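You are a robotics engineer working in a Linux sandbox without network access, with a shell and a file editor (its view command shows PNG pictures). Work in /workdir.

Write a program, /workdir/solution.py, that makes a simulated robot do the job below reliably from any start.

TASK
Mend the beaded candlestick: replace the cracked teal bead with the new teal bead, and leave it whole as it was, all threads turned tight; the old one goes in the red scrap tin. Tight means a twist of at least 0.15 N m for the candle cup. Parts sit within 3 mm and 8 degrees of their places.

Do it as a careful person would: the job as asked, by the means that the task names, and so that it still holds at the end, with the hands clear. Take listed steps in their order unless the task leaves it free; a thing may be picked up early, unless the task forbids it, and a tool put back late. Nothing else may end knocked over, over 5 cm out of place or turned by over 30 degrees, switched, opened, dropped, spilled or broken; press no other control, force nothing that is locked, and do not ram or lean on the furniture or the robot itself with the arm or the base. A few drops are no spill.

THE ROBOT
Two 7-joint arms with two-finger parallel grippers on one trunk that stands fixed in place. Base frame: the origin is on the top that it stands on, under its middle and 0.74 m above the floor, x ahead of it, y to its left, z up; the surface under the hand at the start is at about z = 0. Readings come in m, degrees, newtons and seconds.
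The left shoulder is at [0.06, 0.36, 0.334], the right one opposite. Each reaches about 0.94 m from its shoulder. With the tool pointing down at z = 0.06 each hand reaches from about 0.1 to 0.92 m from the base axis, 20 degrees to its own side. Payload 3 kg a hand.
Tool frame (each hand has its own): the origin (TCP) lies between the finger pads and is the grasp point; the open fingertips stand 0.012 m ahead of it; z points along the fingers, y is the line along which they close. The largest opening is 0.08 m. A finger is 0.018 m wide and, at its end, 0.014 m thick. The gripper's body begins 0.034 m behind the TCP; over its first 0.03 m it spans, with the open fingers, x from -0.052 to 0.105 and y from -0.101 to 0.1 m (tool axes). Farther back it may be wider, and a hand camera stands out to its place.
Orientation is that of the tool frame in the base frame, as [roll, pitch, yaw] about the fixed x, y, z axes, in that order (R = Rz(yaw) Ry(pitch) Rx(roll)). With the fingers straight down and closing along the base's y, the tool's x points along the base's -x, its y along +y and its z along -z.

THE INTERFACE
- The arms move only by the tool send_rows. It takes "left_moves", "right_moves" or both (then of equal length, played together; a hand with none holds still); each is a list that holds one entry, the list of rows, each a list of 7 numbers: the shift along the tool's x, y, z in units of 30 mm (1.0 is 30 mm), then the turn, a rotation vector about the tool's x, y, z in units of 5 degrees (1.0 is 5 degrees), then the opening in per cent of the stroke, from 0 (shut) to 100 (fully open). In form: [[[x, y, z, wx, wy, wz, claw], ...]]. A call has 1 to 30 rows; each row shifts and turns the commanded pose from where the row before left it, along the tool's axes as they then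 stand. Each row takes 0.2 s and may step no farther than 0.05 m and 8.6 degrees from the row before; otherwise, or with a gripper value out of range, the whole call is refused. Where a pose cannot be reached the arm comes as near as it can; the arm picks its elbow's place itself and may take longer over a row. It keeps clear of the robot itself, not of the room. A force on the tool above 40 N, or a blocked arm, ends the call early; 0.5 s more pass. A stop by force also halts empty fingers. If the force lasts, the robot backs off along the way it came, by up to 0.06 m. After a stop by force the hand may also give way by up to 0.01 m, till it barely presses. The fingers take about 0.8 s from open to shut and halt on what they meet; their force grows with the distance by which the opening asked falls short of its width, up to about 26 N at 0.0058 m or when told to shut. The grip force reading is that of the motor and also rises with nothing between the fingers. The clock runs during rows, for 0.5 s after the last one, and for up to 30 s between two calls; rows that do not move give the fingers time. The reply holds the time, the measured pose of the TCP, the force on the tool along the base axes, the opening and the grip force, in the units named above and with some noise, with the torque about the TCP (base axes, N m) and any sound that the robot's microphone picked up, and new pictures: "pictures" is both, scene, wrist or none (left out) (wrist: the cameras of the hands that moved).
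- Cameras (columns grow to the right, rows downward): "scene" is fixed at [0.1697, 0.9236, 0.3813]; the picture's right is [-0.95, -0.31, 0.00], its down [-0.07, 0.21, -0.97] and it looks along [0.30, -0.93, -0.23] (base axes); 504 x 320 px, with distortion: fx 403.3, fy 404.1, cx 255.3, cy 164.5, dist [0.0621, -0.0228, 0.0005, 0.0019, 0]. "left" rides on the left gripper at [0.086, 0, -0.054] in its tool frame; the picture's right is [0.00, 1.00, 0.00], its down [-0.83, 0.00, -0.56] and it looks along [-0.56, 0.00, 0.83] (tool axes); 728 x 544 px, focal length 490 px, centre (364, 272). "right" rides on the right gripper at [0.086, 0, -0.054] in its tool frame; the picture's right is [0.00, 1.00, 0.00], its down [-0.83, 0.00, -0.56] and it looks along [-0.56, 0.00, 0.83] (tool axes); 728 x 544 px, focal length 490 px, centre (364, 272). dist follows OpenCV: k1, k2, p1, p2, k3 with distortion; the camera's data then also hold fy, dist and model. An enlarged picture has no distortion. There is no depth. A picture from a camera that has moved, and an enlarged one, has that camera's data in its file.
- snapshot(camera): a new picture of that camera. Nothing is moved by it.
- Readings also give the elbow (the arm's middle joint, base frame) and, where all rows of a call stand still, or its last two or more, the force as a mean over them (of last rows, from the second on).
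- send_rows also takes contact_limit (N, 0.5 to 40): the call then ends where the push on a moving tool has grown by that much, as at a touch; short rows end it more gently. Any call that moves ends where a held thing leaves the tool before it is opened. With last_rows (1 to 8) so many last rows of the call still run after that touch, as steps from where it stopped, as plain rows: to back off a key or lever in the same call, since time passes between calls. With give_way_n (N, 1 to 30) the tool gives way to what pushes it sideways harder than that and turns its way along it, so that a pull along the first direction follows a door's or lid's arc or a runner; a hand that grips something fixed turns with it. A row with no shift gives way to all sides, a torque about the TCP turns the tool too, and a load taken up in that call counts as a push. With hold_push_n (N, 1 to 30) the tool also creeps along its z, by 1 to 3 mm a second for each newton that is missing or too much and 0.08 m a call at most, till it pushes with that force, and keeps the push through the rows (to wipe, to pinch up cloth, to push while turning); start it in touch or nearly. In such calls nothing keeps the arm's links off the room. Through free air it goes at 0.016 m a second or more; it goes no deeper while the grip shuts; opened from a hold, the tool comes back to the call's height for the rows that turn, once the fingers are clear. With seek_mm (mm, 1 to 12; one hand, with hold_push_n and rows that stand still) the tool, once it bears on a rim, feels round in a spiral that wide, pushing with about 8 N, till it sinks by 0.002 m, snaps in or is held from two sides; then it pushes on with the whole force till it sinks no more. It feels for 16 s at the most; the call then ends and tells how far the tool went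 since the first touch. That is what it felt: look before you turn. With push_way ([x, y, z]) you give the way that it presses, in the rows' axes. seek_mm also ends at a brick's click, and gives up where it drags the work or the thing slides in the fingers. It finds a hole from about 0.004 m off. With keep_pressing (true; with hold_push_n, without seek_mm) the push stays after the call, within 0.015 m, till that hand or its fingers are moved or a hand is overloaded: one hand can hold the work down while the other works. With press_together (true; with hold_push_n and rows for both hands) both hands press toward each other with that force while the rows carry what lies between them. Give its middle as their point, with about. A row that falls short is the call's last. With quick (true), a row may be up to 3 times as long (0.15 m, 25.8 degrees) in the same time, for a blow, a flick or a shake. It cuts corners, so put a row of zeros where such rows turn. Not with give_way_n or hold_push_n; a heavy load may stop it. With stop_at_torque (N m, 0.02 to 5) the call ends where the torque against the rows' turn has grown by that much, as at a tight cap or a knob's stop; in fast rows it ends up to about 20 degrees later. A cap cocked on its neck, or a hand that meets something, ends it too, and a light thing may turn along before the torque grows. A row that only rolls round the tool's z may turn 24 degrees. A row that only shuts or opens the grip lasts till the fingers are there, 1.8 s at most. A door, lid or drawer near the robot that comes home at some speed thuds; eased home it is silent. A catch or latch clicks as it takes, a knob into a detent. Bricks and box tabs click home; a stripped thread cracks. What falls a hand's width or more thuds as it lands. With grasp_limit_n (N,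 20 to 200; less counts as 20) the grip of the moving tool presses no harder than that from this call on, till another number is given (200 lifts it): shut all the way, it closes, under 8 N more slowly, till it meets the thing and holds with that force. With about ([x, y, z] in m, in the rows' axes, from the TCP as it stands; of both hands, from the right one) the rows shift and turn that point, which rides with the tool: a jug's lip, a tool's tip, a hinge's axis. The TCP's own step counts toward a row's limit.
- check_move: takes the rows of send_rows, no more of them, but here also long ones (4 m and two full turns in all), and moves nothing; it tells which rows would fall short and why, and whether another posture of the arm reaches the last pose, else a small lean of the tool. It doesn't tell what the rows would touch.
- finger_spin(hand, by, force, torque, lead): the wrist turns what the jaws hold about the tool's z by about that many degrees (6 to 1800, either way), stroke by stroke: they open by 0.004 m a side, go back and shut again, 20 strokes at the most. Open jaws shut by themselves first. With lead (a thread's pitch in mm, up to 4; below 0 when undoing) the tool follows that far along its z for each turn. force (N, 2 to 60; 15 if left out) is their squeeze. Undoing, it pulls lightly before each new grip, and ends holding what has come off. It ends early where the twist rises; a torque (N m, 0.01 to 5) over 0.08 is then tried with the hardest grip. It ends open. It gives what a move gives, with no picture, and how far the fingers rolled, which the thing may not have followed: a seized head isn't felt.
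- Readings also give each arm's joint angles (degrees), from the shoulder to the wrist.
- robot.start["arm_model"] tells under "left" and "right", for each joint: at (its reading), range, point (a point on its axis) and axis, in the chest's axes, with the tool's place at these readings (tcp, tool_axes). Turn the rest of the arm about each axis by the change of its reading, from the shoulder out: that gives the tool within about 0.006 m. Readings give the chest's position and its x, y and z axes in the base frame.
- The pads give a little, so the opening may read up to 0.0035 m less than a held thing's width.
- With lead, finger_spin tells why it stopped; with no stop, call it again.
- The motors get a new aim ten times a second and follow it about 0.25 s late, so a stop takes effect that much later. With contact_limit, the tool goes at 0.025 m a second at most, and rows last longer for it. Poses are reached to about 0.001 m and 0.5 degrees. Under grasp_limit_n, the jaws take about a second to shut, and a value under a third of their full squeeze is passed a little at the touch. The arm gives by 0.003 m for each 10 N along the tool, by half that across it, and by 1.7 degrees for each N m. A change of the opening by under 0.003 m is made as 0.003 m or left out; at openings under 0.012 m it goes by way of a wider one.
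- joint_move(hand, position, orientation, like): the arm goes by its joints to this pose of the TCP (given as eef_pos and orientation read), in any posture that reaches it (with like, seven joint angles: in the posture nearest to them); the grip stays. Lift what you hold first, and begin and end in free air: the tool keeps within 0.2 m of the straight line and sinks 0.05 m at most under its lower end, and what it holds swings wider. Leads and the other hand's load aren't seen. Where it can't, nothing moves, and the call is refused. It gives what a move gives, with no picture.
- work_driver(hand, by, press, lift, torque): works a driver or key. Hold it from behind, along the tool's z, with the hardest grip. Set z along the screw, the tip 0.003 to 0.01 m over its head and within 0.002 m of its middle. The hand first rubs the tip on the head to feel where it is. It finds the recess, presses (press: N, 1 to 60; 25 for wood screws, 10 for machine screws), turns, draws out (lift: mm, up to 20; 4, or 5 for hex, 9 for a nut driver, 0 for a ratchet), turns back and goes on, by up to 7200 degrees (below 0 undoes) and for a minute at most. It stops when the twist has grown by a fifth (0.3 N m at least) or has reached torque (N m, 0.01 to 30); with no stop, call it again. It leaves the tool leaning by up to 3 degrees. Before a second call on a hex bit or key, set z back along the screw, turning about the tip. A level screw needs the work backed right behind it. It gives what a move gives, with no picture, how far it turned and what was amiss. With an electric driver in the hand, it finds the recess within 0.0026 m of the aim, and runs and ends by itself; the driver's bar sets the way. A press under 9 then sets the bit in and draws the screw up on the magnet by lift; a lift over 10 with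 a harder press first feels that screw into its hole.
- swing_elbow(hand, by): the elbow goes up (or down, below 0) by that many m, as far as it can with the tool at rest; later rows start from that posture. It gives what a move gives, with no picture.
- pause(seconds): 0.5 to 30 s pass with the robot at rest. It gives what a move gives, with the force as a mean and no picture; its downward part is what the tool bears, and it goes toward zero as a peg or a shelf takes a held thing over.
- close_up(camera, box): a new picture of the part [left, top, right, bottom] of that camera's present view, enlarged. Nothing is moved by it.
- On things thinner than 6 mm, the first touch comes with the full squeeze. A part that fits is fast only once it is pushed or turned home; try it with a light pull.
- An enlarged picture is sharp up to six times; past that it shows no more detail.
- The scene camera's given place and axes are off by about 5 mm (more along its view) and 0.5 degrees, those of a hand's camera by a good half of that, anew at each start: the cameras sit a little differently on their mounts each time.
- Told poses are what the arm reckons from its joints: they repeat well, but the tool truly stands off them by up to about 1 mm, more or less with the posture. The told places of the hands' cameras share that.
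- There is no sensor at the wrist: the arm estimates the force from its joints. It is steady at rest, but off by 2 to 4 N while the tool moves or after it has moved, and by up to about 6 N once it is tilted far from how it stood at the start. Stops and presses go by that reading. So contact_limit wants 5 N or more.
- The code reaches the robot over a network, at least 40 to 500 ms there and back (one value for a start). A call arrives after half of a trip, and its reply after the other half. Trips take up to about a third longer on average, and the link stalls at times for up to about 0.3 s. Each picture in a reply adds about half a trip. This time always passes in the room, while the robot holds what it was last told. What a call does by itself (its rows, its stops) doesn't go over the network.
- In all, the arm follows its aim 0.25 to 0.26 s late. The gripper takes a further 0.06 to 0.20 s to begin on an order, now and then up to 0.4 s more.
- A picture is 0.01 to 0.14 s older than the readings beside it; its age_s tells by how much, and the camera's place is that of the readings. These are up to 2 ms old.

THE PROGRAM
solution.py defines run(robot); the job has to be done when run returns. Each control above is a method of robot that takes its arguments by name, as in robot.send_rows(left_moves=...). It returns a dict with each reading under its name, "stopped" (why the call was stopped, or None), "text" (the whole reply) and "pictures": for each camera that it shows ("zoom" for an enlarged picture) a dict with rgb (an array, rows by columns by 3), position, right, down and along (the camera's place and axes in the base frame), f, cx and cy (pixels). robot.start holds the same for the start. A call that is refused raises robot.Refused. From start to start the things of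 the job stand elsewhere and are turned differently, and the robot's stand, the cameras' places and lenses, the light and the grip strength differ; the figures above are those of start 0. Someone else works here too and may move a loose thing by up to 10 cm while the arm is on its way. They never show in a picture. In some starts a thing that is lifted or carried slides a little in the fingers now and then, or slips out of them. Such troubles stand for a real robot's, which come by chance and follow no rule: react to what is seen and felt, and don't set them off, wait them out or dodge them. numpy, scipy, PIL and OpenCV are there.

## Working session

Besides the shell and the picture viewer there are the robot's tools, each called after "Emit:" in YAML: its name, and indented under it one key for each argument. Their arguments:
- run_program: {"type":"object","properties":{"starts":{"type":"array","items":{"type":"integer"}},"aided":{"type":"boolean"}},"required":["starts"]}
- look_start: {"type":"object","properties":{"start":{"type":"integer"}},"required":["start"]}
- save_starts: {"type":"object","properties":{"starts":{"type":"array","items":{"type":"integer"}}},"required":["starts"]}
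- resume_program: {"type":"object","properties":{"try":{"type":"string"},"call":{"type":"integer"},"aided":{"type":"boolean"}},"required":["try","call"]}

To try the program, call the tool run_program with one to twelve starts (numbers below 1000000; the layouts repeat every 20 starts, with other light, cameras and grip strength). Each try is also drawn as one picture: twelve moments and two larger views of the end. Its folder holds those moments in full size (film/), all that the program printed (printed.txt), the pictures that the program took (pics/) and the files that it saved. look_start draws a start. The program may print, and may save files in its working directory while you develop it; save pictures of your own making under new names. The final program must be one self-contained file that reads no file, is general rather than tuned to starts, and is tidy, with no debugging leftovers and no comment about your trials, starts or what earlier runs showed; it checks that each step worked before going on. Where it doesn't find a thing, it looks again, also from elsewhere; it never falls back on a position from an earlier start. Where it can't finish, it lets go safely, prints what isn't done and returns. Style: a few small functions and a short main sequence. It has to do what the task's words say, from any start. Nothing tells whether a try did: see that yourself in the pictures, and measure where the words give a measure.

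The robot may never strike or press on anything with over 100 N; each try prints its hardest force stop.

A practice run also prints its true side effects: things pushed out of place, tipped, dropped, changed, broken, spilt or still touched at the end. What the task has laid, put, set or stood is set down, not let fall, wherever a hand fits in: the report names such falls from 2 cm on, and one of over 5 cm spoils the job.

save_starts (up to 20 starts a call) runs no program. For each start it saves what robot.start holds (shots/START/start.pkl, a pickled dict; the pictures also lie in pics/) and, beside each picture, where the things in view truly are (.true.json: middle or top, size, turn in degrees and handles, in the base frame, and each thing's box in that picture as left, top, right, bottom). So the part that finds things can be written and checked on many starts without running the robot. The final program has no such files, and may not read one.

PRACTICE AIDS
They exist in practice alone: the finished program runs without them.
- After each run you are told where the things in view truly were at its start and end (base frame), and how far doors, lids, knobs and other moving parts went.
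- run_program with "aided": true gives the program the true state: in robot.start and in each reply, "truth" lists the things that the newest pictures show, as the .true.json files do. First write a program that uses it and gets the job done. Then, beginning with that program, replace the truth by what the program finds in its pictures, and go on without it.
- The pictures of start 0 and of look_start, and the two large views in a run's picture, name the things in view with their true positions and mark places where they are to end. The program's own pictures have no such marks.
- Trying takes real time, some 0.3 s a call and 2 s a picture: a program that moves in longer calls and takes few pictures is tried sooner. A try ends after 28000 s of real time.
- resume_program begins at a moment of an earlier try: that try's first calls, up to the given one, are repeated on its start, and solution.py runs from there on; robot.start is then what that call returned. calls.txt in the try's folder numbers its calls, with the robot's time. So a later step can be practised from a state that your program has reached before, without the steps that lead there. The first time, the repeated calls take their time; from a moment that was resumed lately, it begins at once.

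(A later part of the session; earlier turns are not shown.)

```bash
cd /workdir/dev; cat p4_job.py
```

```text
class Eye:
    """Finds things with the hand camera and keeps the bench up to date."""

    def __init__(self, robot, arm, bench):
        self.robot, self.arm, self.bench = robot, arm, bench
        self.mount, self.grey = np.zeros(6), None
        self.load = []      # the held part's shape in the tool's axes

    def look(self):
        picture = self.robot.snapshot(camera='right')['pictures']['right']
        if self.grey is None:
            self.grey = np.percentile(chroma_of(picture)[100:380, 150:580], 20, axis=(0, 1))
        hand = [self.arm.pos + cloud @ self.arm.axes.T for cloud in self.arm.fingers() + self.load]
        return View(picture, self.mount, self.grey, hand)

    def hover(self, point, heading):
        """Looks down from over the point with the hand upright."""
        home = homeward(point)
        self.arm.travel(at_height(point, TRAVEL_Z), np.clip(heading, home - 70, home + 170))
        return self.look()

    def find(self, view, thing):
        """Seeks the thing where it was last seen, then all over the picture."""
        bench = self.bench
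        hidden = view.cover(bench.clouds([thing, TIN] if thing is OLD else [thing]), grow=2)
        solids = solids_of(thing, [part for part in bench.stack if part is not CUP])
        turns = (0, 45, 90, 135) if thing is TIN else (0,)
        guesses = (np.r_[at_height(spot, bench.floor(thing, spot)), 0, 0, bench.board[5] + turn]
                   for spot in view.guesses(thing, hidden) for turn in turns)
        best = 0.45, None
        for guess in chain([bench.at[thing]] if thing in bench.at else [], guesses):
            pose, _, quality = fit([view], solids, guess, (0.02, 0.02, 0, 0, 0, 30 * (thing is TIN)), hidden)
            if quality > best[0] and pose[0] < bench.board[0] + 0.2:      # farther back are the leaflet's drawings
                best = quality, pose
            if best[0] > 0.7:
                break
        if best[1] is not None:
            bench.at[thing] = best[1]
        return best[1] is not None

    def survey(self, things):
        """Looks down on the board from one place after another till the things are found."""
        for lookout in LOOKOUTS:
            self.arm.travel(np.array(lookout), 180, 27)
            view = self.look()
            board = view.board()
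            self.bench.board = self.bench.board if board is None else board
            if self.bench.board is not None:
                things = [thing for thing in things if not self.find(view, thing)]
                if not things:
                    return
        raise Trouble('cannot find the ' + ' and the '.join(thing.name for thing in things))

    def confirm(self, view, thing):
        """Takes the thing's exact place from the view."""
        last = self.bench.at[thing]
        if not self.find(view, thing) or np.linalg.norm((self.bench.at[thing] - last)[:2]) > 0.02:
            raise Surprise(f'the {thing.name} is not where it was')
        return self.bench.at[thing]

    def strays(self, view):
        """Whether anything shows on the board where nothing should be."""
        tinted = (np.max(list(view.tint.values()), 0) > 0.35) & view.clear & ~view.cover(self.bench.clouds(), grow=12)
        return within(view.onto(np.argwhere(tinted)[:, ::-1], MAT_Z), self.bench.board, np.subtract(BOARD, 0.03)).sum() > 200

    def lift_of(self, view, part):
        """How far the part stands over its seat on the rod; None if it is not on the rod."""
        seat = np.r_[self.bench.at[STICK][:2], part.seat, 0, 0, 0]
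        if part is not CUP:
            return 0.0 if fit([view], solids_of(part), seat, (0.001, 0.001), reaches=(5, 3))[2] > 0.22 else None
        pan = view.cover([PAN.pieces[0] + at_height(seat, PAN.seat)], grow=1)
        fits = [fit([view], solids_of(CUP)[2:], seat + np.r_[UP * lift, 0, 0, 0], (0.0001, 0.0001, 0.005), pan, (7, 3, 3))
                for lift in np.linspace(0, THREAD, 3)]
        pose, _, quality = max(fits, key=lambda entry: entry[2])
        return pose[2] - CUP.seat if quality > 0.3 else None

    def calibrate(self):
        """Finds how the camera sits on the hand from three views of the whole candlestick."""
        views = []
        for swing in (-70, 150, 30):
            views.append(self.hover(self.bench.at[STICK], homeward(self.bench.at[STICK]) + swing))
            last = self.bench.at[STICK]
            pose, _, quality = fit(views[-1:], solids_of(STICK, self.bench.stack), last, CALIBRATION, reaches=(30, 10, 3))
            if quality < 0.5:
                raise Surprise('the candlestick is not where it was')
            self.bench.at[STICK] = pose
        pose, mount, quality = fit(views, solids_of(STICK, self.bench.stack), pose, CALIBRATION, reaches=(30, 10, 3, 3))
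        if quality < 0.65:
            raise Surprise('the views of the candlestick disagree')
        self.bench.at[STICK], self.mount = pose, mount


def grip_point(part, base, heading, tilt):
    """Where the TCP holds a part whose underside is at `base`."""
    return base[:3] + UP * part.rise - flat(heading) * 0.004 * np.sin(np.radians(tilt))


class Job:
    def __init__(self, robot):
        self.robot, self.arm, self.bench = robot, Arm(robot, 'right'), Bench()
        self.eye = Eye(robot, self.arm, self.bench)
        self.things = [STICK, TIN, NEW, PAN, OLD, ORANGE, CUP, SPACER]
        self.held, self.held_tilt, self.wary, self.tight_lift = None, 0, True, 0.0

    def do(self, step, *args):
        """Runs a step; after a surprise it finds out how things stand and tries the step anew."""
        for attempt in range(6):
            self.wary = attempt < 3
            try:
                if attempt:
                    self.take_stock()
                return step(*args)
            except Surprise as surprise:
                print(f'Looking again: {surprise}.')
        raise Trouble('no success after several tries')

    def take_stock(self):
        bench = self.bench
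        if self.held and self.arm.opening < self.arm.width + 0.002:
            self.let_go()
        self.eye.survey([thing for thing in self.things if thing in bench.at])
        for part in [p for p in self.things if p not in bench.at and p not in bench.stack and p is not self.held]:
            view = self.eye.hover(bench.at[STICK], homeward(bench.at[STICK]))
            self.eye.confirm(view, STICK)
            if self.eye.lift_of(view, part) is None:
                self.eye.survey([part])
            else:
                bench.stack.append(part)

    def come_over(self, point, heading, thing=None):
        """Hovers over the point and makes sure that all stands as was thought."""
        view = self.eye.hover(point, heading)
        self.check_grip()
        if thing:
            self.eye.confirm(view, thing)
        if self.wary and self.eye.strays(view):
            raise Surprise('something has been moved')
        return view

    def descend(self, point, heading, tilt):
        """Turns the hand at a safe height, then goes straight down to the point."""
        if not (self.arm.through((at_height(point, TRAVEL_Z), heading, tilt)) and self.arm.to(point)):
            raise Surprise('the hand cannot get there')

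    def reach(self, point):
        """The last of the way down to a grip, feeling for anything in the way."""
        for _ in range(2):
            if self.arm.lower(point) or self.arm.pos[2] < point[2] + 0.003:
                self.arm.to(point)
                return
            self.arm.to(self.arm.pos + UP * 0.004)
        raise Surprise('something is in the way of the fingers')

    def touch_down(self, point):
        """Lowers the held part till it bears, which should be with the TCP about at the point."""
        for _ in range(2):
            self.arm.lower(point - UP * 0.005, gentle=[point[2]])
            self.check_grip()
            if self.arm.pos[2] < point[2] + 0.01:
                return
            self.arm.to(self.arm.pos + UP * 0.004)
        raise Surprise(f'something is in the way of the {self.held.name}')

    def grasp(self, part, base):
        arm, bench = self.arm, self.bench
        arm.grip(2 * part.radius - 0.009, grasp_limit_n=24)
        bench.at.pop(part, None)
        bench.stack = [other for other in bench.stack if other is not part]
        self.held, self.held_tilt = part, round(arm.tilt)
        self.eye.load = [(piece + base[:3] - arm.pos) @ arm.axes for piece in part.pieces]
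        if abs(arm.opening - 2 * part.radius + 0.002) > 0.004:
            self.let_go()
            raise Surprise(f'the fingers did not get the {part.name}')

    def check_grip(self):
        if self.held and self.arm.opening < self.arm.width + 0.002:
            raise Surprise(f'the {self.held.name} is no longer in the fingers')

    def let_go(self):
        part, self.held, self.eye.load = self.held, None, []
        self.arm.grip(2 * part.radius + 0.012)

    def prepare(self):
        """Puts the idle left arm out of the way and finds everything."""
        left = Arm(self.robot, 'left')
        left.to(np.array([0.30, 0.66, 0.52]), step=0.04)
        left.repose([20, -30, -70, 120, -30, 85, -40])
        self.eye.survey([STICK, TIN, NEW])
        self.bench.peg = self.bench.at[NEW]     # the new bead stands on a peg
        self.do(self.eye.calibrate)
        self.eye.survey([STICK, TIN, NEW])
        self.tight_lift = self.do(self.cup_lift)

    def take_off(self, part):
        """Draws the topmost part off the rod."""
        arm, bench = self.arm, self.bench
        seat = part.seat + THREAD * (part is CUP)
        heading, _ = bench.heading_for(part, at_height(bench.at[STICK], seat), part.tilt, [STICK])
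        self.come_over(bench.at[STICK], heading, STICK)
        base = at_height(bench.at[STICK], seat)
        point = grip_point(part, base, heading, part.tilt)
        arm.width = open_width(part)
        self.descend(at_height(point, max(point[2] + 0.03, 0.2)), heading, part.tilt)
        self.reach(point - UP * 0.0025 * (part is SPACER))
        self.grasp(part, base)
        arm.to(at_height(arm.pos, ROD_TOP + 0.012 + part.rise), step=0.008)
        self.check_grip()

    def pick(self, part):
        """Picks up a standing part, if there is room with the lean that the rod asks for."""
        arm, bench = self.arm, self.bench
        options = [(*bench.heading_for(part, bench.at[part], tilt), tilt) for tilt in (part.tilt, 0, 25, -15)]
        heading, _, tilt = next((option for option in options if option[1] > 0.008), max(options, key=lambda o: o[1]))
        arm.width = open_width(part)
        self.come_over(bench.at[part], heading, part)
        self.descend(grip_point(part, bench.at[part], heading, tilt) + UP * 0.06, heading, tilt)
        base = self.eye.confirm(self.eye.look(), part)
        point = grip_point(part, base, heading, tilt)
        arm.to(point + UP * (part.height + 0.003))
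        self.reach(point)
        self.grasp(part, base)
        arm.to(point + UP * 0.04, step=0.012)
        self.check_grip()

    def take(self, part):
        if part in self.bench.stack:
            self.take_off(part)
        elif part is not self.held:
            self.pick(part)

    def set_down(self, following=()):
        """Stands the held part on a free spot of the mat."""
        part, tilt, bench = self.held, self.held_tilt, self.bench
        spot = bench.spot_for(part, {tilt, part.tilt}, following)
        heading, _ = bench.heading_for(part, spot, tilt)
        self.come_over(spot, heading)
        point = grip_point(part, spot, heading, tilt)
        self.descend(point + UP * 0.03, heading, tilt)
        self.touch_down(point)
        self.let_go()
        self.arm.to(point + UP * 0.06)
        bench.at[part] = np.r_[spot, 0, 0, 0]
        self.eye.confirm(self.eye.look(), part)

    def park(self, part):
        if part not in self.bench.at:
            self.take(part)
            self.set_down([other for other in self.bench.stack if other.tilt > part.tilt and other is not OLD])

    def scrap(self):
        """Lays the cracked bead in the tin, the fingers closing along its length."""
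        arm, bench = self.arm, self.bench
        while OLD not in bench.at or not bench.in_tin(bench.at[OLD]):
            self.take(OLD)
            lowest = homeward(bench.at[TIN]) - 60
            heading = lowest + (bench.at[TIN][5] + 90 - lowest) % 180
            self.come_over(bench.at[TIN], heading, TIN)
            point = at_height(bench.at[TIN], TIN_FLOOR + 0.026)
            self.descend(point + UP * 0.05, heading, 20)
            self.touch_down(point)
            self.let_go()
            arm.to(point + UP * 0.08)
            if not self.eye.find(self.eye.look(), OLD):
                raise Surprise('the cracked bead does not show in the tin')
        self.things.remove(OLD)
        del bench.at[OLD]

    def thread(self, part):
        """Puts the part on the rod and down to its seat."""
        arm, bench = self.arm, self.bench
        if part in bench.stack:
            return
        self.take(part)
        if abs(self.held_tilt - part.tilt) > 3:
            self.set_down()
            self.pick(part)
        seat = part.seat + THREAD * (part is CUP)
        heading, _ = bench.heading_for(part, at_height(bench.at[STICK], seat), part.tilt, [STICK])
        self.come_over(bench.at[STICK], heading, STICK)
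        point = grip_point(part, at_height(bench.at[STICK], seat), heading, part.tilt)
        tip = ROD_TOP + part.rise
        self.descend(at_height(point, tip + 0.015), heading, part.tilt)
        arm.lower(point - UP * 0.005, gentle=[tip, point[2]])
        if arm.pos[2] > point[2] + 0.002:
            arm.grip(arm.width, rows=2, hold_push_n=5, seek_mm=5, push_way=(arm.aim_axes.T @ -UP).tolist())
        if arm.pos[2] > point[2] + 0.004:
            arm.lower(at_height(arm.pos, point[2] - 0.005), gentle=[point[2]])
        self.check_grip()
        if abs(arm.pos[2] - point[2] - 0.002) > 0.006:
            raise Surprise(f'the {part.name} did not come to its seat')
        self.let_go()
        view = self.eye.hover(bench.at[STICK], heading)
        self.eye.confirm(view, STICK)
        if self.eye.lift_of(view, part) is None:
            raise Surprise(f'the {part.name} does not show on the rod')
        bench.stack.append(part)

    def cup_lift(self):
        """Looks at the cup: how far it stands over its tight place."""
        stick = self.bench.at[STICK]
        lift = self.eye.lift_of(self.come_over(stick, homeward(stick) + 30, STICK), CUP)
        if lift is None:
            self.bench.stack.remove(CUP)
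            raise Surprise('the cup does not show on the rod')
        return lift - self.tight_lift

    def round_cup(self, lift, swing):
        """Brings the open fingers round the cup."""
        point = at_height(self.bench.at[STICK], CUP.seat + lift + CUP.rise)
        self.arm.width = 0.042
        self.descend(point + UP * 0.028, homeward(point) + swing, 0)
        self.reach(point)

    def stroke(self, turn, push, sink=0.0):
        """Grips the cup, presses, turns it clockwise and goes back open, `sink` lower. Gives the twist that it took."""
        arm = self.arm
        arm.grip(0, grasp_limit_n=200)
        gripped = abs(arm.opening - 2 * CUP.radius + 0.002) < 0.004
        went = gripped and arm.twirl(push, 0) and arm.twirl(max(sink, 0), turn, rest=2)
        loaded = arm.twist
        arm.grip(0.042, rows=3)
        twist = loaded - arm.twist
        if not (went and arm.twirl(min(sink, 0) - push, -turn)):
            raise Surprise('the cup cannot be turned')
        return twist

    def unscrew(self):
        lift = self.cup_lift()
        self.round_cup(lift, -70)
        for k in range(int((THREAD - lift + PITCH) / PITCH * 1.5 + 1)):
            self.stroke(-240, 0.0035 if k == 0 else 0, -0.0007)
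        if self.cup_lift() < THREAD - 0.0012:
            raise Surprise('the cup has not come free')

    def screw(self):
        """Runs the cup nearly home by eye, then tightens it by feel, pressing so that the foot stays put."""
        self.thread(CUP)
        for _ in range(5):
            lift = self.cup_lift()
            if lift < 0.0006:
                break
            turn = (0.85 * lift - 0.0002) / PITCH * 360
            count = int(turn / 240) + 1
            self.round_cup(lift, 170)
            for _ in range(count):
                self.stroke(turn / count, 0.0015, turn / count / 360 * PITCH)
        self.round_cup(lift, 40)
        for _ in range(16):
            twist = self.stroke(30, 0.0045)
            if twist > 0.17:
                self.stroke(np.clip((0.27 - twist) * 300, 10, 30), 0.0045)
                break
        if twist < 0.17 or self.cup_lift() > 0.001:
            raise Surprise('the cup is not tight')

    def withdraw(self):
        """Sets down what is still held and takes the hand away."""
        try:
            self.wary = False
            if self.held and self.arm.opening > self.arm.width + 0.002:
                self.set_down()
        except Surprise:
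            print('The part in the hand may not stand on the mat.')
        self.arm.travel(np.array(LOOKOUTS[0]), 180, 27)


def run(robot):
    job = Job(robot)
    steps = [('unscrew the cup', job.unscrew)]
    steps += [(f'take off the {part.name}', job.park, part) for part in (CUP, PAN, ORANGE, SPACER)]
    steps += [('lay the cracked bead in the tin', job.scrap)]
    steps += [(f'put on the {part.name}', job.thread, part) for part in (NEW, SPACER, ORANGE, PAN)]
    steps += [('screw the cup on tight', job.screw)]
    try:
        job.prepare()
        while steps:
            job.do(*steps[0][1:])
            steps.pop(0)
        print('The candlestick is mended.')
    except (Trouble, robot.Refused) as trouble:
        print(f'Stopped: {trouble}. Not done:', ', '.join(step[0] for step in steps))
    job.withdraw()
```

```bash
cd /workdir/runs; ls | tail -8; grep -n "screw\b\|screw\.\|!!" 023_start3/debug.txt | grep -v unscrew | sed -e 's/q\[[^]]*\]//' | cut -c1-200 | tail -90
```

```text
021_start3
021_start4
022_start0
022_start1
022_start3
022_start4
023_start0
023_start3
413:308 t=595 screw.stroke  r[287.9 109.4 198.2] h186/-0 F[0 0 -0] Tz0.07 op41.8/0   ~ pan 287,109,162 t0 y-93
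414:309 t=598 screw.stroke  r[286.8 110.0 198.8] h55/-0 F[-0 -0 -0] Tz0.00 op41.8/0   ~ 
416:310 t=599 screw.stroke  r[287.3 109.7 198.7] h54/-0 F[2 -1 0] Tz0.02 op28.9/27   ~ spacer 286,109,123 t0 y-82 | orange 286,109,142 t0 y-82 | pan 286,109,162 t0 y-93 | cup 287,110,189 t0 y-68
417:311 t=600 screw.stroke  r[287.6 109.4 198.4] h54/-0 F[1 -1 2] Tz-0.04 op28.9/28   ~ cup 287,109,189 t0 y-68
418:312 t=603 screw.stroke  r[287.6 109.5 197.7] h186/-0 F[-1 -2 5] Tz-0.07 op28.9/28   ~ pan 286,109,161 t0 y-93 | cup 287,109,188 t0 y64
419:313 t=605 screw.stroke  r[287.6 109.4 197.6] h186/0 F[-1 -0 -1] Tz-0.04 op41.8/0   ~ pan 286,109,162 t0 y-93
420:314 t=608 screw.stroke  r[286.8 109.4 197.9] h55/-0 F[0 -1 1] Tz-0.07 op41.8/0   ~ 
422:315 t=609 screw.stroke  r[287.1 109.4 198.4] h54/-0 F[3 -1 1] Tz0.09 op28.6/28   ~ 
423:316 t=610 screw.stroke  r[287.3 109.4 198.4] h54/-0 F[1 -2 6] Tz0.08 op28.6/28   ~ 
424:317 t=613 screw.stroke  r[287.5 109.5 197.8] h186/0 F[1 -2 6] Tz-0.01 op28.6/28   ~ pan 286,109,161 t0 y-93 | cup 287,109,187 t0 y-164
425:318 t=615 screw.stroke  r[287.5 109.4 197.7] h186/0 F[1 -0 1] Tz0.03 op42.5/0   ~ pan 286,109,162 t0 y-93
426:319 t=618 screw.stroke  r[287.0 109.4 197.9] h55/-0 F[0 -0 -0] Tz-0.02 op42.5/0   ~ 
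428:320 t=619 screw.stroke  r[287.2 109.2 197.9] h54/-0 F[2 -1 1] Tz-0.06 op28.6/28   ~ cup 287,110,187 t0 y-164
429:321 t=620 screw.stroke  r[287.3 109.2 197.8] h54/-0 F[1 -2 3] Tz-0.07 op28.6/28   ~ 
430:322 t=623 screw.stroke  r[287.4 109.6 196.9] h186/-0 F[2 -2 5] Tz-0.01 op28.6/28   ~ foot 287,110,93 t0 y-81 | new 286,110,100 t0 y19 | spacer 286,110,123 t0 y-82 | orange 286,110,142 t0 y-82 | pa
431:323 t=625 screw.stroke  r[287.7 109.4 196.8] h186/0 F[-0 -0 1] Tz-0.05 op42.5/0   ~ new 287,110,100 t0 y19 | spacer 286,109,123 t0 y-82 | orange 286,109,142 t0 y-82
432:324 t=628 screw.stroke  r[286.7 109.7 197.5] h55/-0 F[1 -0 -0] Tz-0.03 op42.5/0   ~ 
434:325 t=629 screw.stroke  r[287.0 109.4 197.4] h54/-0 F[3 -1 -0] Tz0.06 op28.9/28   ~ new 286,110,100 t0 y19
435:326 t=630 screw.stroke  r[287.0 109.5 197.4] h54/-0 F[2 -2 3] Tz0.05 op28.9/28   ~ 
436:327 t=633 screw.stroke  r[287.2 109.6 196.5] h186/-0 F[3 -2 5] Tz-0.02 op28.9/28   ~ spacer 286,110,123 t0 y-82 | orange 286,110,142 t0 y-82 | cup 287,110,186 t0 y99
437:328 t=635 screw.stroke  r[287.3 109.6 196.4] h186/-0 F[0 0 1] Tz-0.01 op41.8/0   ~ 
438:329 t=638 screw.stroke  r[286.6 109.6 196.7] h55/-0 F[0 -0 0] Tz-0.06 op41.8/0   ~ 
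440:330 t=639 screw.stroke  r[286.9 109.4 196.8] h54/-0 F[1 -1 0] Tz0.03 op27.9/28   ~ 
441:331 t=640 screw.stroke  r[286.9 109.5 196.8] h54/-0 F[0 -1 3] Tz0.01 op27.9/28   ~ 
442:332 t=643 screw.stroke  r[287.5 109.9 196.0] h186/-0 F[2 -1 4] Tz-0.12 op27.9/28   ~ cup 287,110,185 t0 y-129
443:333 t=645 screw.stroke  r[287.6 109.8 196.0] h186/0 F[0 -0 0] Tz-0.13 op41.8/0   ~ 
444:334 t=648 screw.stroke  r[286.6 110.2 196.1] h55/-0 F[0 0 1] Tz0.10 op41.8/0   ~ 
446:335 t=649 screw.stroke  r[287.0 110.0 196.0] h54/-0 F[2 -1 1] Tz0.14 op28.6/28   ~ 
447:336 t=650 screw.stroke  r[287.0 110.1 196.0] h54/-0 F[1 -1 3] Tz0.15 op28.6/28   ~ 
448:337 t=653 screw.stroke  r[287.0 109.8 194.9] h186/0 F[0 -1 5] Tz0.03 op28.6/28   ~ cup 287,110,184 t0 y3
449:338 t=655 screw.stroke  r[287.1 110.0 194.2] h186/0 F[1 -0 1] Tz0.16 op41.8/0   ~ 
450:339 t=657 screw.stroke  r[287.1 109.5 195.6] h54/-0 F[0 -1 0] Tz-0.10 op41.8/0   ~ 
452:340 t=659 screw.cup_lift.come_over.hover  r[286.5 110.0 245.1] h54/-0 F[-1 0 0] Tz-0.06 op41.8/0   ~ 
453:341 t=664 screw.cup_lift.come_over.hover  r[286.9 110.2 244.8] h274/0 F[1 -0 1] Tz-0.06 op41.8/0   ~ 
454:342 SHOT 48 screw.cup_lift.come_over.hover  ~ 
457:343 t=669 screw.round_cup.descend  r[285.5 109.4 244.9] h54/-0 F[-0 0 0] Tz-0.02 op41.8/0   ~ 
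458:344 t=670 screw.round_cup.descend  r[284.9 110.1 221.4] h54/-0 F[-0 -1 1] Tz0.10 op41.8/0   ~ 
459:345 t=672 screw.round_cup.reach  r[285.9 109.1 192.9] h54/-0 F[0 1 2] Tz-0.07 op41.8/0   ~ 
460:346 t=674 screw.round_cup.reach  r[285.8 109.9 193.0] h54/-0 F[0 0 1] Tz0.04 op41.8/0   ~ 
461:347 t=675 screw.stroke  r[286.3 109.6 193.0] h54/-0 F[2 -2 2] Tz0.16 op28.6/28   ~ foot 287,110,94 t0 y-81 | new 286,111,100 t0 y19 | cup 286,110,184 t0 y2
462:348 t=676 screw.stroke  r[286.3 109.5 192.9] h54/-0 F[2 -2 4] Tz0.12 op28.6/28   ~ foot 287,110,93 t0 y-81 | cup 287,110,184 t0 y2
463:349 t=679 screw.stroke  r[286.7 109.7 192.4] h176/-0 F[4 0 3] Tz0.01 op28.6/28   ~ foot 286,110,94 t0 y-82 | new 286,110,100 t0 y19 | spacer 285,110,123 t0 y-83 | orange 285,110,142 t0 y-83 | pan 
464:350 t=681 screw.stroke  r[287.6 109.5 192.1] h175/0 F[-1 -0 1] Tz0.01 op42.5/0   ~ foot 287,110,93 t0 y-82 | spacer 286,110,123 t0 y-83 | orange 286,110,142 t0 y-83 | pan 286,110,162 t0 y-94 | cup
465:351 t=684 screw.stroke  r[285.9 110.1 193.1] h55/-0 F[0 1 1] Tz-0.04 op42.5/0   ~ 
467:352 t=686 screw.cup_lift.come_over.hover  r[285.0 110.2 244.8] h54/-0 F[-0 -0 -1] Tz0.05 op42.5/0   ~ 
468:353 t=690 screw.cup_lift.come_over.hover  r[285.6 110.4 244.9] h274/0 F[1 0 1] Tz0.03 op42.5/0   ~ 
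469:354 SHOT 49 screw.cup_lift.come_over.hover  ~ 
472:355 t=693 screw.round_cup.descend  r[285.2 109.2 244.8] h284/0 F[0 1 1] Tz0.01 op42.5/0   ~ 
473:356 t=694 screw.round_cup.descend  r[285.2 109.3 220.3] h284/0 F[0 0 2] Tz0.01 op42.5/0   ~ 
474:357 t=696 screw.round_cup.reach  r[285.7 109.7 192.2] h284/0 F[0 -0 3] Tz-0.02 op42.5/0   ~ 
475:358 t=697 screw.round_cup.reach  r[285.7 109.7 192.4] h284/0 F[0 -0 3] Tz-0.03 op42.5/0   ~ 
476:359 t=699 screw.stroke  r[286.4 109.9 192.5] h284/0 F[2 1 3] Tz-0.03 op28.2/28   ~ foot 286,110,93 t0 y-82 | spacer 285,109,123 t0 y-83 | orange 285,109,142 t0 y-83 | pan 285,110,162 t0 y-94 | cup
477:360 t=700 screw.stroke  r[286.6 110.1 192.4] h284/0 F[1 -3 15] Tz-0.05 op28.2/29   ~ spacer 286,110,123 t0 y-83 | orange 286,110,142 t0 y-83 | pan 286,110,161 t0 y-94
478:361 t=702 screw.stroke  r[286.7 110.2 192.2] h254/0 F[2 -3 14] Tz-0.02 op28.2/27   ~ cup 286,110,183 t0 y93
479:362 t=704 screw.stroke  r[286.7 110.2 192.2] h254/0 F[0 0 1] Tz-0.02 op42.2/0   ~ pan 286,110,162 t0 y-94
480:363 t=706 screw.stroke  r[285.1 109.5 192.2] h284/0 F[1 1 -0] Tz0.08 op42.2/0   ~ 
482:364 t=707 screw.stroke  r[286.5 109.8 192.1] h284/0 F[3 2 1] Tz0.05 op28.2/28   ~ spacer 285,110,123 t0 y-83 | orange 285,110,142 t0 y-83 | pan 285,110,162 t0 y-94
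483:365 t=707 screw.stroke  r[286.7 109.9 192.0] h284/0 F[1 -2 11] Tz0.05 op28.2/28   ~ spacer 286,110,123 t0 y-83 | orange 286,110,142 t0 y-83 | pan 286,110,161 t0 y-94
484:366 t=710 screw.stroke  r[286.8 110.1 191.9] h254/0 F[-0 -4 12] Tz0.01 op28.2/28   ~ cup 286,110,183 t0 y63
485:367 t=712 screw.stroke  r[286.8 110.0 191.9] h254/0 F[-1 -0 0] Tz0.00 op42.2/0   ~ 
486:368 t=713 screw.stroke  r[285.1 109.9 191.3] h284/0 F[0 -0 0] Tz0.02 op42.2/0   ~ 
488:369 t=715 screw.stroke  r[285.8 109.9 192.1] h284/0 F[3 0 1] Tz0.04 op28.2/28   ~ new 285,110,100 t0 y18 | spacer 285,110,123 t0 y-83 | orange 285,110,142 t0 y-83 | pan 285,110,162 t0 y-94
489:370 t=716 screw.stroke  r[286.0 110.0 192.0] h284/0 F[1 -4 12] Tz0.03 op28.2/28   ~ pan 285,110,161 t0 y-94
490:371 t=718 screw.stroke  r[286.1 110.1 191.9] h254/0 F[-0 -2 14] Tz-0.06 op28.2/28   ~ cup 286,110,183 t0 y33
491:372 t=720 screw.stroke  r[286.2 110.1 191.8] h254/-0 F[-1 1 2] Tz-0.07 op42.2/0   ~ 
492:373 t=722 screw.stroke  r[285.3 109.8 191.5] h284/1 F[1 -0 1] Tz0.01 op42.2/0   ~ 
494:374 t=723 screw.stroke  r[285.8 109.9 191.5] h284/0 F[4 -0 1] Tz0.06 op28.2/28   ~ 
495:375 t=724 screw.stroke  r[286.0 110.1 191.6] h284/0 F[3 -4 13] Tz0.06 op28.2/28   ~ 
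496:376 t=726 screw.stroke  r[286.1 110.2 191.5] h254/0 F[2 -4 12] Tz0.04 op28.2/28   ~ cup 286,110,183 t0 y3
497:377 t=728 screw.stroke  r[286.2 110.2 191.4] h254/0 F[0 -0 0] Tz-0.04 op42.2/0   ~ 
498:378 t=730 screw.stroke  r[285.6 110.0 190.8] h284/0 F[1 1 0] Tz0.01 op42.2/0   ~ 
500:379 t=732 screw.stroke  r[285.9 110.0 190.6] h284/0 F[2 1 0] Tz0.07 op28.2/28   ~ 
501:380 t=732 screw.stroke  r[285.9 110.1 190.6] h284/0 F[2 -1 10] Tz0.06 op28.2/28   ~ 
502:381 t=735 screw.stroke  r[285.7 110.1 190.5] h255/0 F[2 -2 10] Tz0.01 op28.2/28   ~ foot 285,110,93 t0 y-83 | cup 285,110,183 t0 y-27
503:382 t=737 screw.stroke  r[285.7 110.1 190.5] h255/0 F[0 0 1] Tz-0.13 op42.2/0   ~ 
504:383 t=739 screw.stroke  r[285.7 109.6 190.4] h285/0 F[-0 0 0] Tz0.09 op42.2/0   ~ 
506:384 t=740 screw.stroke  r[285.7 109.7 190.4] h285/0 F[0 -0 0] Tz0.09 op28.2/28   ~ 
507:385 t=741 screw.stroke  r[285.8 109.8 190.3] h285/0 F[-2 -4 11] Tz0.12 op28.2/28   ~ 
508:386 t=743 screw.stroke  r[285.4 110.3 190.2] h255/0 F[1 -1 10] Tz0.32 op28.2/28   ~ foot 285,110,93 t0 y-86 | new 285,111,100 t0 y14 | spacer 284,110,123 t0 y-88 | orange 284,110,142 t0 y-88 | pan
509:387 t=745 screw.stroke  r[285.4 110.3 190.1] h255/0 F[0 -0 1] Tz0.11 op42.2/0   ~ 
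510:388 t=747 screw.stroke  r[285.4 110.0 190.2] h284/0 F[-0 -0 0] Tz0.03 op42.2/0   ~ 
512:389 t=749 screw.stroke  r[285.5 110.0 190.2] h284/0 F[-0 -0 0] Tz0.04 op28.2/27   ~ 
513:390 t=750 screw.stroke  r[285.6 110.1 190.2] h284/0 F[-2 -4 10] Tz0.05 op28.2/28   ~ 
514:391 t=751 screw.stroke  r[285.8 110.7 189.6] h267/0 F[0 1 10] Tz0.29 op28.2/28   ~ foot 285,111,93 t0 y-102 | new 285,111,100 t0 y-2 | spacer 285,111,123 t0 y-103 | orange 285,111,142 t0 y-103 | p
515:392 t=753 screw.stroke  r[285.8 110.7 189.6] h267/0 F[0 0 1] Tz0.04 op42.2/0   ~ 
516:393 t=754 screw.stroke  r[285.3 109.5 191.1] h284/0 F[1 0 -0] Tz0.01 op42.2/0   ~ 
518:394 t=756 screw.cup_lift.come_over.hover  r[285.2 109.7 244.7] h284/0 F[1 0 -1] Tz0.01 op42.2/0   ~ 
519:395 t=758 screw.cup_lift.come_over.hover  r[285.2 109.8 244.6] h274/0 F[0 0 -0] Tz0.07 op42.2/0   ~ 
520:396 SHOT 50 screw.cup_lift.come_over.hover  ~ 
523:    !! The candlestick is mended.
```

```bash
cd /workdir/runs; grep -n "# stroke\|# lift\|!!" 023_start3/debug.txt | cut -c1-120; echo; sed -n '/screw.round_cup/,$p' 023_start0/debug.txt | tail -75 | sed -e 's/ q\[[^]]*\]//' -e 's/| new[^|]*//;s/| spacer[^|]*//;s/| orange[^|]*//;s/| pan[^|]*//' | cut -c1-170
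```

```text
24:    # lift_of candle cup -0.18 q[1.0, 1.0, 0.4]
28:    # lift_of candle cup -0.38 q[1.0, 1.0, 0.36]
38:    # stroke turn -240 twist 0.02
44:    # stroke turn -240 twist 0.12
50:    # stroke turn -240 twist 0.01
56:    # stroke turn -240 twist -0.07
62:    # stroke turn -240 twist -0.11
68:    # stroke turn -240 twist -0.01
74:    # stroke turn -240 twist -0.03
80:    # stroke turn -240 twist -0.02
86:    # stroke turn -240 twist 0.07
92:    # stroke turn -240 twist 0.00
98:    # stroke turn -240 twist 0.00
103:    # lift_of candle cup 7.23 q[0.88, 0.92, 0.92]
272:    # lift_of new bead 0.0 q[0.83]
304:    # lift_of brass spacer 0.0 q[0.5]
334:    # lift_of orange bead 0.0 q[0.7]
364:    # lift_of drip pan 0.0 q[0.92]
395:    # lift_of candle cup 7.55 q[0.88, 0.9, 0.9]
399:    # lift_of candle cup 7.51 q[0.9, 0.9, 0.9]
409:    # stroke turn 228 twist -0.02
415:    # stroke turn 228 twist 0.00
421:    # stroke turn 228 twist -0.03
427:    # stroke turn 228 twist -0.04
433:    # stroke turn 228 twist 0.04
439:    # stroke turn 228 twist -0.01
445:    # stroke turn 228 twist 0.01
451:    # stroke turn 228 twist -0.13
456:    # lift_of candle cup 1.03 q[1.0, 1.0, 1.0]
466:    # stroke turn 238 twist 0.00
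471:    # lift_of candle cup 0.06 q[1.0, 1.0, 1.0]
481:    # stroke turn 30 twist 0.00
487:    # stroke turn 30 twist 0.01
493:    # stroke turn 30 twist 0.01
499:    # stroke turn 30 twist 0.08
505:    # stroke turn 30 twist 0.14
511:    # stroke turn 30 twist 0.21
517:    # stroke turn 18 twist 0.25
522:    # lift_of candle cup -0.55 q[1.0, 1.0, 1.0]
523:    !! The candlestick is mended.

361 t=653 screw.round_cup.descend  r[337.1 143.8 245.0] h51/-0 F[-2 -1 0] Tz0.07 op42.6/0  ~ 
362 t=654 screw.round_cup.descend  r[336.7 144.3 221.6] h51/-0 F[-2 -0 3] Tz0.13 op42.6/0  ~ 
363 t=656 screw.round_cup.reach  r[336.7 144.8 193.4] h51/-0 F[-0 -0 1] Tz0.10 op42.6/0  ~ 
364 t=657 screw.round_cup.reach  r[336.8 144.8 193.5] h51/-0 F[-0 -0 1] Tz0.09 op42.6/0  ~ 
365 t=659 screw.stroke  r[336.4 145.1 193.5] h51/-0 F[-3 2 1] Tz0.13 op28.0/26  ~ 
366 t=659 screw.stroke  r[336.5 144.9 193.5] h51/-0 F[-3 3 3] Tz0.12 op28.0/26  ~ new 337,144,100 t0 y16
367 t=662 screw.stroke  r[336.7 145.2 192.9] h249/0 F[-4 -0 5] Tz0.00 op28.0/26  ~ cup 337,145,184 t0 y21 | scrap 337,-54,26 t0 y-97
368 t=664 screw.stroke  r[336.6 145.3 192.9] h248/-0 F[-2 -2 2] Tz0.04 op42.0/0  ~ new 337,145,100 t0 y16
369 t=667 screw.stroke  r[336.4 144.9 193.0] h51/-0 F[-2 -2 1] Tz0.16 op42.0/0  ~ 
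    # stroke turn 162 twist -0.04
370 t=668 screw.stroke  r[336.4 145.0 192.9] h51/-0 F[-2 -2 1] Tz0.19 op28.8/26  ~ 
371 t=669 screw.stroke  r[336.4 145.0 192.9] h51/-0 F[-2 -3 4] Tz0.20 op28.8/26  ~ 
372 t=672 screw.stroke  r[336.8 145.5 192.5] h249/-0 F[-4 1 4] Tz0.11 op28.8/26  ~ new 337,144,100 t0 y16 | cup 337,145,183 t0 y-141
373 t=674 screw.stroke  r[336.8 145.5 192.5] h249/0 F[-2 -1 1] Tz0.14 op41.7/0  ~ 
374 t=676 screw.stroke  r[337.3 144.2 192.5] h51/-0 F[-1 -2 1] Tz0.09 op41.7/0  ~ 
    # stroke turn 162 twist -0.03
375 t=678 screw.cup_lift.come_over.hover  r[336.3 145.3 245.2] h51/-0 F[-1 -2 1] Tz0.00 op41.7/0  ~ 
376 t=683 screw.cup_lift.come_over.hover  r[336.7 145.1 244.9] h271/0 F[-1 -2 0] Tz0.08 op41.7/0  ~ 
377 SHOT 61 screw.cup_lift.come_over.hover  ~ 
    # find candlestick True [337.3 144.2  12. ]
    # lift_of candle cup 0.17
378 t=684 screw.round_cup.descend  r[337.3 143.4 245.0] h281/0 F[-1 -2 1] Tz0.04 op41.7/0  ~ 
379 t=686 screw.round_cup.descend  r[337.2 144.3 220.4] h281/-0 F[-0 -1 2] Tz0.08 op41.7/0  ~ 
380 t=688 screw.round_cup.reach  r[337.3 144.6 192.5] h281/-0 F[0 -1 2] Tz0.08 op41.7/0  ~ 
381 t=689 screw.round_cup.reach  r[337.2 144.1 192.3] h281/0 F[-0 -0 3] Tz0.07 op41.7/0  ~ 
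382 t=690 screw.stroke  r[337.0 144.1 192.2] h281/0 F[-2 -1 3] Tz0.12 op28.8/27  ~ new 337,145,100 t0 y16
383 t=691 screw.stroke  r[337.0 144.2 192.2] h281/0 F[-3 -4 11] Tz0.12 op28.8/26  ~ 
384 t=693 screw.stroke  r[336.6 144.2 192.0] h251/-0 F[-4 -2 8] Tz0.13 op28.8/26  ~ orange 337,145,142 t0 y-113 | cup 337,145,183 t0 y-171
385 t=695 screw.stroke  r[336.4 144.1 192.0] h251/-0 F[-1 -0 1] Tz0.13 op41.7/0  ~ orange 337,144,142 t0 y-113 
386 t=697 screw.stroke  r[336.9 143.8 191.7] h281/0 F[-0 -2 -0] Tz0.03 op41.7/0  ~ 
    # stroke turn 30 twist 0.00
387 t=698 screw.stroke  r[337.0 143.8 191.7] h281/0 F[0 -2 -1] Tz0.02 op28.8/26  ~ 
388 t=698 screw.stroke  r[337.1 143.9 191.7] h281/0 F[-2 -5 8] Tz0.05 op28.8/26  ~ orange 337,145,142 t0 y-113 | scrap 337,-53,26 t0 y-97
389 t=701 screw.stroke  r[336.7 144.4 191.7] h251/0 F[-5 -7 10] Tz-0.03 op28.8/26  ~ spacer 337,146,123 t0 y-114 | cup 337,146,183 t0 y159
390 t=702 screw.stroke  r[336.4 144.1 191.5] h251/0 F[-0 -2 2] Tz0.00 op41.7/0  ~ spacer 337,145,123 t0 y-114 | cup 337,145,183 t0 y159
391 t=704 screw.stroke  r[337.7 144.1 191.7] h281/0 F[-2 -1 -1] Tz-0.05 op41.7/0  ~ 
    # stroke turn 30 twist -0.03
392 t=705 screw.stroke  r[337.5 144.0 191.8] h281/0 F[-3 -2 -1] Tz-0.04 op28.8/26  ~ 
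393 t=706 screw.stroke  r[337.5 144.1 191.8] h281/0 F[-4 -4 8] Tz-0.04 op28.8/26  ~ spacer 337,146,123 t0 y-114
394 t=708 screw.stroke  r[336.6 145.0 191.9] h251/0 F[-6 -6 8] Tz0.03 op28.8/26  ~ foot 337,146,93 t0 y-113 | cup 337,146,183 t0 y129
395 t=710 screw.stroke  r[336.4 144.9 191.8] h251/0 F[-1 -3 0] Tz0.00 op41.7/0  ~ 
396 t=712 screw.stroke  r[337.5 144.1 191.8] h281/0 F[0 -2 2] Tz0.02 op41.7/0  ~ 
    # stroke turn 30 twist 0.03
397 t=714 screw.stroke  r[337.4 143.9 191.1] h281/0 F[-0 -2 1] Tz0.10 op28.8/26  ~ pan 337,146,161 t0 y-114
398 t=714 screw.stroke  r[337.4 144.0 191.1] h281/0 F[-2 -6 10] Tz0.10 op28.8/26  ~ pan 338,146,161 t0 y-114
399 t=717 screw.stroke  r[336.8 144.7 191.4] h252/-0 F[-3 -1 10] Tz0.14 op28.8/26  ~ foot 338,147,93 t0 y-115 | cup 338,147,183 t0 y99
400 t=718 screw.stroke  r[336.7 144.7 191.3] h251/-0 F[-2 -1 2] Tz0.08 op41.7/0  ~ 
401 t=720 screw.stroke  r[337.4 144.0 191.2] h281/0 F[-2 -1 -0] Tz0.01 op41.7/0  ~ 
    # stroke turn 30 twist 0.06
402 t=722 screw.stroke  r[337.8 144.2 191.3] h281/0 F[2 -1 1] Tz0.05 op28.8/26  ~ 
403 t=722 screw.stroke  r[337.8 144.3 191.2] h281/0 F[1 -4 11] Tz0.05 op28.8/25  ~ 
404 t=724 screw.stroke  r[336.6 145.1 190.7] h251/0 F[-2 -2 10] Tz0.15 op28.6/27  ~ foot 338,148,93 t0 y-117 | cup 338,148,183 t0 y77
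405 t=726 screw.stroke  r[336.6 145.1 190.6] h251/0 F[0 -2 2] Tz0.05 op41.7/0  ~ 
406 t=728 screw.stroke  r[337.5 144.0 190.9] h281/0 F[0 -0 1] Tz0.09 op41.7/0  ~ 
    # stroke turn 30 twist 0.10
407 t=729 screw.stroke  r[338.2 144.4 191.0] h281/0 F[3 0 2] Tz-0.01 op28.6/26  ~ 
408 t=730 screw.stroke  r[338.3 144.4 191.0] h281/0 F[2 -2 10] Tz-0.01 op28.6/26  ~ 
409 t=732 screw.stroke  r[337.4 144.8 189.7] h252/-0 F[-1 -2 8] Tz0.32 op28.0/26  ~ foot 339,148,93 t0 y-126 | cup 339,148,183 t0 y57
410 t=734 screw.stroke  r[337.4 144.8 189.6] h251/-0 F[-1 -2 2] Tz0.12 op42.0/0  ~ 
411 t=736 screw.stroke  r[337.4 143.6 190.8] h281/0 F[-2 -2 2] Tz0.15 op42.0/0  ~ 
    # stroke turn 30 twist 0.20
412 t=737 screw.stroke  r[338.2 143.7 191.1] h281/0 F[2 -1 2] Tz0.02 op28.0/26  ~ foot 338,147,93 t0 y-126 | cup 338,147,183 t0 y57
413 t=737 screw.stroke  r[338.2 143.8 191.1] h281/0 F[1 -5 12] Tz0.05 op28.0/26  ~ 
414 t=739 screw.stroke  r[337.0 145.3 190.4] h261/0 F[-0 1 10] Tz0.19 op28.0/26  ~ foot 338,149,93 t0 y-140 | cup 338,149,183 t0 y37
415 t=741 screw.stroke  r[337.0 145.4 190.4] h261/0 F[-1 0 2] Tz0.12 op42.0/0  ~ 
416 t=742 screw.stroke  r[337.6 144.1 190.1] h281/0 F[-2 0 1] Tz-0.03 op42.0/0  ~ 
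    # stroke turn 21 twist 0.07
417 t=744 screw.cup_lift.come_over.hover  r[336.9 144.4 245.5] h281/0 F[-2 -2 1] Tz0.00 op42.0/0  ~ 
418 t=745 screw.cup_lift.come_over.hover  r[337.7 143.7 244.9] h271/0 F[-1 0 1] Tz0.04 op42.0/0  ~ 
419 SHOT 62 screw.cup_lift.come_over.hover  ~ 
    # find candlestick True [338.4 148.8  12. ]
    # lift_of candle cup -0.32
    !! The candlestick is mended.
420 t=749 withdraw  r[340.6 91.6 530.6] h180/27 F[-3 -2 -1] Tz-0.10 op42.0/0  ~ 
421 SHOT 63   ~ scrap 337,-53,16 tNone y-97
```

```bash
cd /workdir/runs; cat 023_start0/printed.txt | tail -20; ls 023_start0; head -60 023_start3/debug.txt | sed -e 's/ q\[[^]]*\]//' | cut -c1-220
```

```text
Looking again: something has been moved.
Looking again: something has been moved.
Looking again: something has been moved.
Looking again: something has been moved.
Looking again: something has been moved.
Looking again: something has been moved.
The candlestick is mended.
calls.txt
debug.txt
film
film.png
log.pkl
pics
printed.txt
solution.py
  1 t=3 prepare  l[300.3 660.5 519.4] h180/0 F[-1 -1 1] Tz0.07 op79.9/0  ~ foot 289,110,93 t0 y-86 | new 322,226,30 t0 y-87 | spacer 289,110,123 t0 y-86 | orange 289,110,142 t0 y-86 | pan 289,110,161 t0 y-86 | cup 289,11
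  2 t=5 prepare  l[300.0 661.0 519.4] h180/0 F[-0 -1 -0] Tz0.06 op79.9/0  ~ 
  3 t=8 prepare.survey  r[339.8 89.8 529.9] h180/27 F[-0 -1 1] Tz-0.29 op79.9/0  ~ 
  4 SHOT 0 prepare.survey  ~ 
    # find candlestick True [293.3 111.   12. ]
    # find scrap tin True [386.5 -19.   12. ]
    # find new bead True [326.  226.1  12. ]
  5 t=11 prepare.calibrate.hover  r[293.2 111.2 245.5] h173/-0 F[2 -0 2] Tz0.04 op79.9/0  ~ 
  6 SHOT 1 prepare.calibrate.hover  ~ 
  7 t=18 prepare.calibrate.hover  r[292.3 108.6 245.6] h34/-0 F[-0 -0 1] Tz-0.15 op79.9/0  ~ 
  8 t=19 prepare.calibrate.hover  r[292.0 108.6 245.5] h34/-0 F[-0 -0 1] Tz-0.13 op79.9/0  ~ 
  9 SHOT 2 prepare.calibrate.hover  ~ 
 10 t=24 prepare.calibrate.hover  r[284.2 107.7 245.1] h274/-0 F[1 0 0] Tz-0.13 op79.9/0  ~ 
 11 SHOT 3 prepare.calibrate.hover  ~ 
    # calibrate [ 0.4 -0.9 -5.9] [ 0.2  -0.13 -0.2 ]
 12 t=28 prepare.survey  r[340.7 89.5 530.7] h180/27 F[-1 -0 1] Tz-0.28 op79.9/0  ~ 
 13 SHOT 4 prepare.survey  ~ 
    # find candlestick True [289.6 110.4  12. ]
    # find scrap tin True [383.9 -20.7  12. ]
    # find new bead True [322.2 226.4  12. ]
 14 t=33 prepare.cup_lift.come_over.hover  r[288.7 111.0 244.7] h274/-0 F[1 0 1] Tz-0.02 op79.9/0  ~ 
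 15 SHOT 5 prepare.cup_lift.come_over.hover  ~ 
    # find candlestick True [288.3 109.9  12. ]
    # lift_of candle cup -0.18
 16 t=34 unscrew.cup_lift.come_over.hover  r[289.3 110.0 244.7] h274/-0 F[1 1 1] Tz-0.06 op79.9/0  ~ 
 17 SHOT 6 unscrew.cup_lift.come_over.hover  ~ 
    # find candlestick True [288.2 109.9  12. ]
    # lift_of candle cup -0.38
 18 t=39 unscrew.round_cup.descend  r[287.1 109.9 244.5] h174/0 F[1 0 0] Tz0.02 op42.2/0  ~ 
 19 t=40 unscrew.round_cup.descend  r[288.0 109.5 220.0] h174/0 F[-0 -1 1] Tz-0.10 op42.2/0  ~ 
 20 t=42 unscrew.round_cup.reach  r[288.1 110.4 191.7] h174/0 F[1 -0 3] Tz-0.05 op42.2/0  ~ 
 21 t=43 unscrew.round_cup.reach  r[288.2 110.4 191.8] h174/0 F[1 -0 3] Tz-0.06 op42.2/0  ~ 
 22 t=45 unscrew.stroke  r[288.4 109.9 191.8] h174/0 F[0 -0 3] Tz-0.10 op28.2/28  ~ 
 23 t=46 unscrew.stroke  r[288.4 110.0 191.8] h174/0 F[-1 -3 9] Tz-0.11 op28.2/28  ~ 
 24 t=49 unscrew.stroke  r[289.7 110.7 192.4] h54/0 F[0 -4 10] Tz-0.11 op28.2/28  ~ cup 289,110,184 t0 y155
 25 t=51 unscrew.stroke  r[289.7 110.6 192.3] h54/0 F[-0 -1 0] Tz-0.13 op42.2/0  ~ pan 289,110,162 t0 y-86
 26 t=54 unscrew.stroke  r[288.8 110.3 192.8] h174/0 F[0 -1 -0] Tz-0.11 op42.2/0  ~ 
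    # stroke turn -240 twist 0.02
 27 t=55 unscrew.stroke  r[288.8 110.1 192.6] h174/0 F[-1 -2 0] Tz-0.11 op28.2/28  ~ 
 28 t=56 unscrew.stroke  r[288.8 110.1 192.6] h174/0 F[-1 -2 -0] Tz-0.11 op28.2/28  ~ 
 29 t=59 unscrew.stroke  r[288.7 110.8 193.7] h54/-0 F[1 0 3] Tz0.08 op28.2/28  ~ foot 288,110,93 t0 y-84 | spacer 288,110,123 t0 y-84 | orange 288,110,142 t0 y-84 | pan 288,110,162 t0 y-84 | cup 288,110,184 t0 y36 | cra
 30 t=60 unscrew.stroke  r[288.2 109.5 192.6] h54/-0 F[1 -0 2] Tz-0.04 op42.2/0  ~ 
 31 t=63 unscrew.stroke  r[288.1 109.4 193.5] h174/0 F[0 -0 -0] Tz-0.09 op42.2/0  ~ 
    # stroke turn -240 twist 0.12
 32 t=64 unscrew.stroke  r[288.5 110.2 193.7] h174/0 F[1 2 -0] Tz-0.10 op28.2/28  ~ 
 33 t=65 unscrew.stroke  r[288.5 110.1 193.7] h174/0 F[0 2 -0] Tz-0.12 op28.2/28  ~ cup 288,110,185 t0 y37
 34 t=68 unscrew.stroke  r[288.0 110.5 194.4] h54/-0 F[0 -1 4] Tz0.01 op27.9/28  ~ pan 288,110,161 t0 y-84 | cup 288,110,185 t0 y-82
 35 t=70 unscrew.stroke  r[288.6 110.3 193.5] h54/-0 F[-0 0 2] Tz0.00 op42.2/0  ~ pan 288,110,162 t0 y-84
 36 t=72 unscrew.stroke  r[288.2 109.7 194.7] h174/0 F[-0 0 0] Tz-0.11 op42.2/0  ~ 
    # stroke turn -240 twist 0.01
 37 t=74 unscrew.stroke  r[288.2 110.1 194.7] h174/0 F[1 2 0] Tz-0.08 op27.9/28  ~ 
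 38 t=75 unscrew.stroke  r[288.2 110.1 194.7] h174/0 F[1 2 0] Tz-0.09 op27.9/28  ~ 
 39 t=78 unscrew.stroke  r[288.4 110.3 195.3] h54/-0 F[-0 -1 3] Tz-0.16 op27.9/28  ~ pan 288,110,161 t0 y-84 | cup 288,110,186 t0 y158
 40 t=80 unscrew.stroke  r[288.3 110.3 194.4] h54/0 F[0 -0 0] Tz-0.09 op41.8/0  ~ pan 288,110,162 t0 y-84
 41 t=82 unscrew.stroke  r[288.2 109.7 195.9] h174/-0 F[2 -1 -1] Tz-0.18 op41.8/0  ~ 
    # stroke turn -240 twist -0.07
 42 t=84 unscrew.stroke  r[288.0 110.3 195.5] h174/-0 F[1 -1 -1] Tz-0.13 op27.9/28  ~ 
 43 t=85 unscrew.stroke  r[288.0 110.3 195.5] h174/-0 F[1 -1 -1] Tz-0.13 op27.9/28  ~ 
 44 t=88 unscrew.stroke  r[288.2 110.2 196.6] h54/-0 F[-1 -1 3] Tz-0.15 op27.9/28  ~ pan 288,110,161 t0 y-84 | cup 288,110,187 t0 y39
 45 t=89 unscrew.stroke  r[288.3 110.6 195.2] h54/-0 F[-0 1 1] Tz-0.04 op41.8/0  ~ pan 288,110,162 t0 y-84
```

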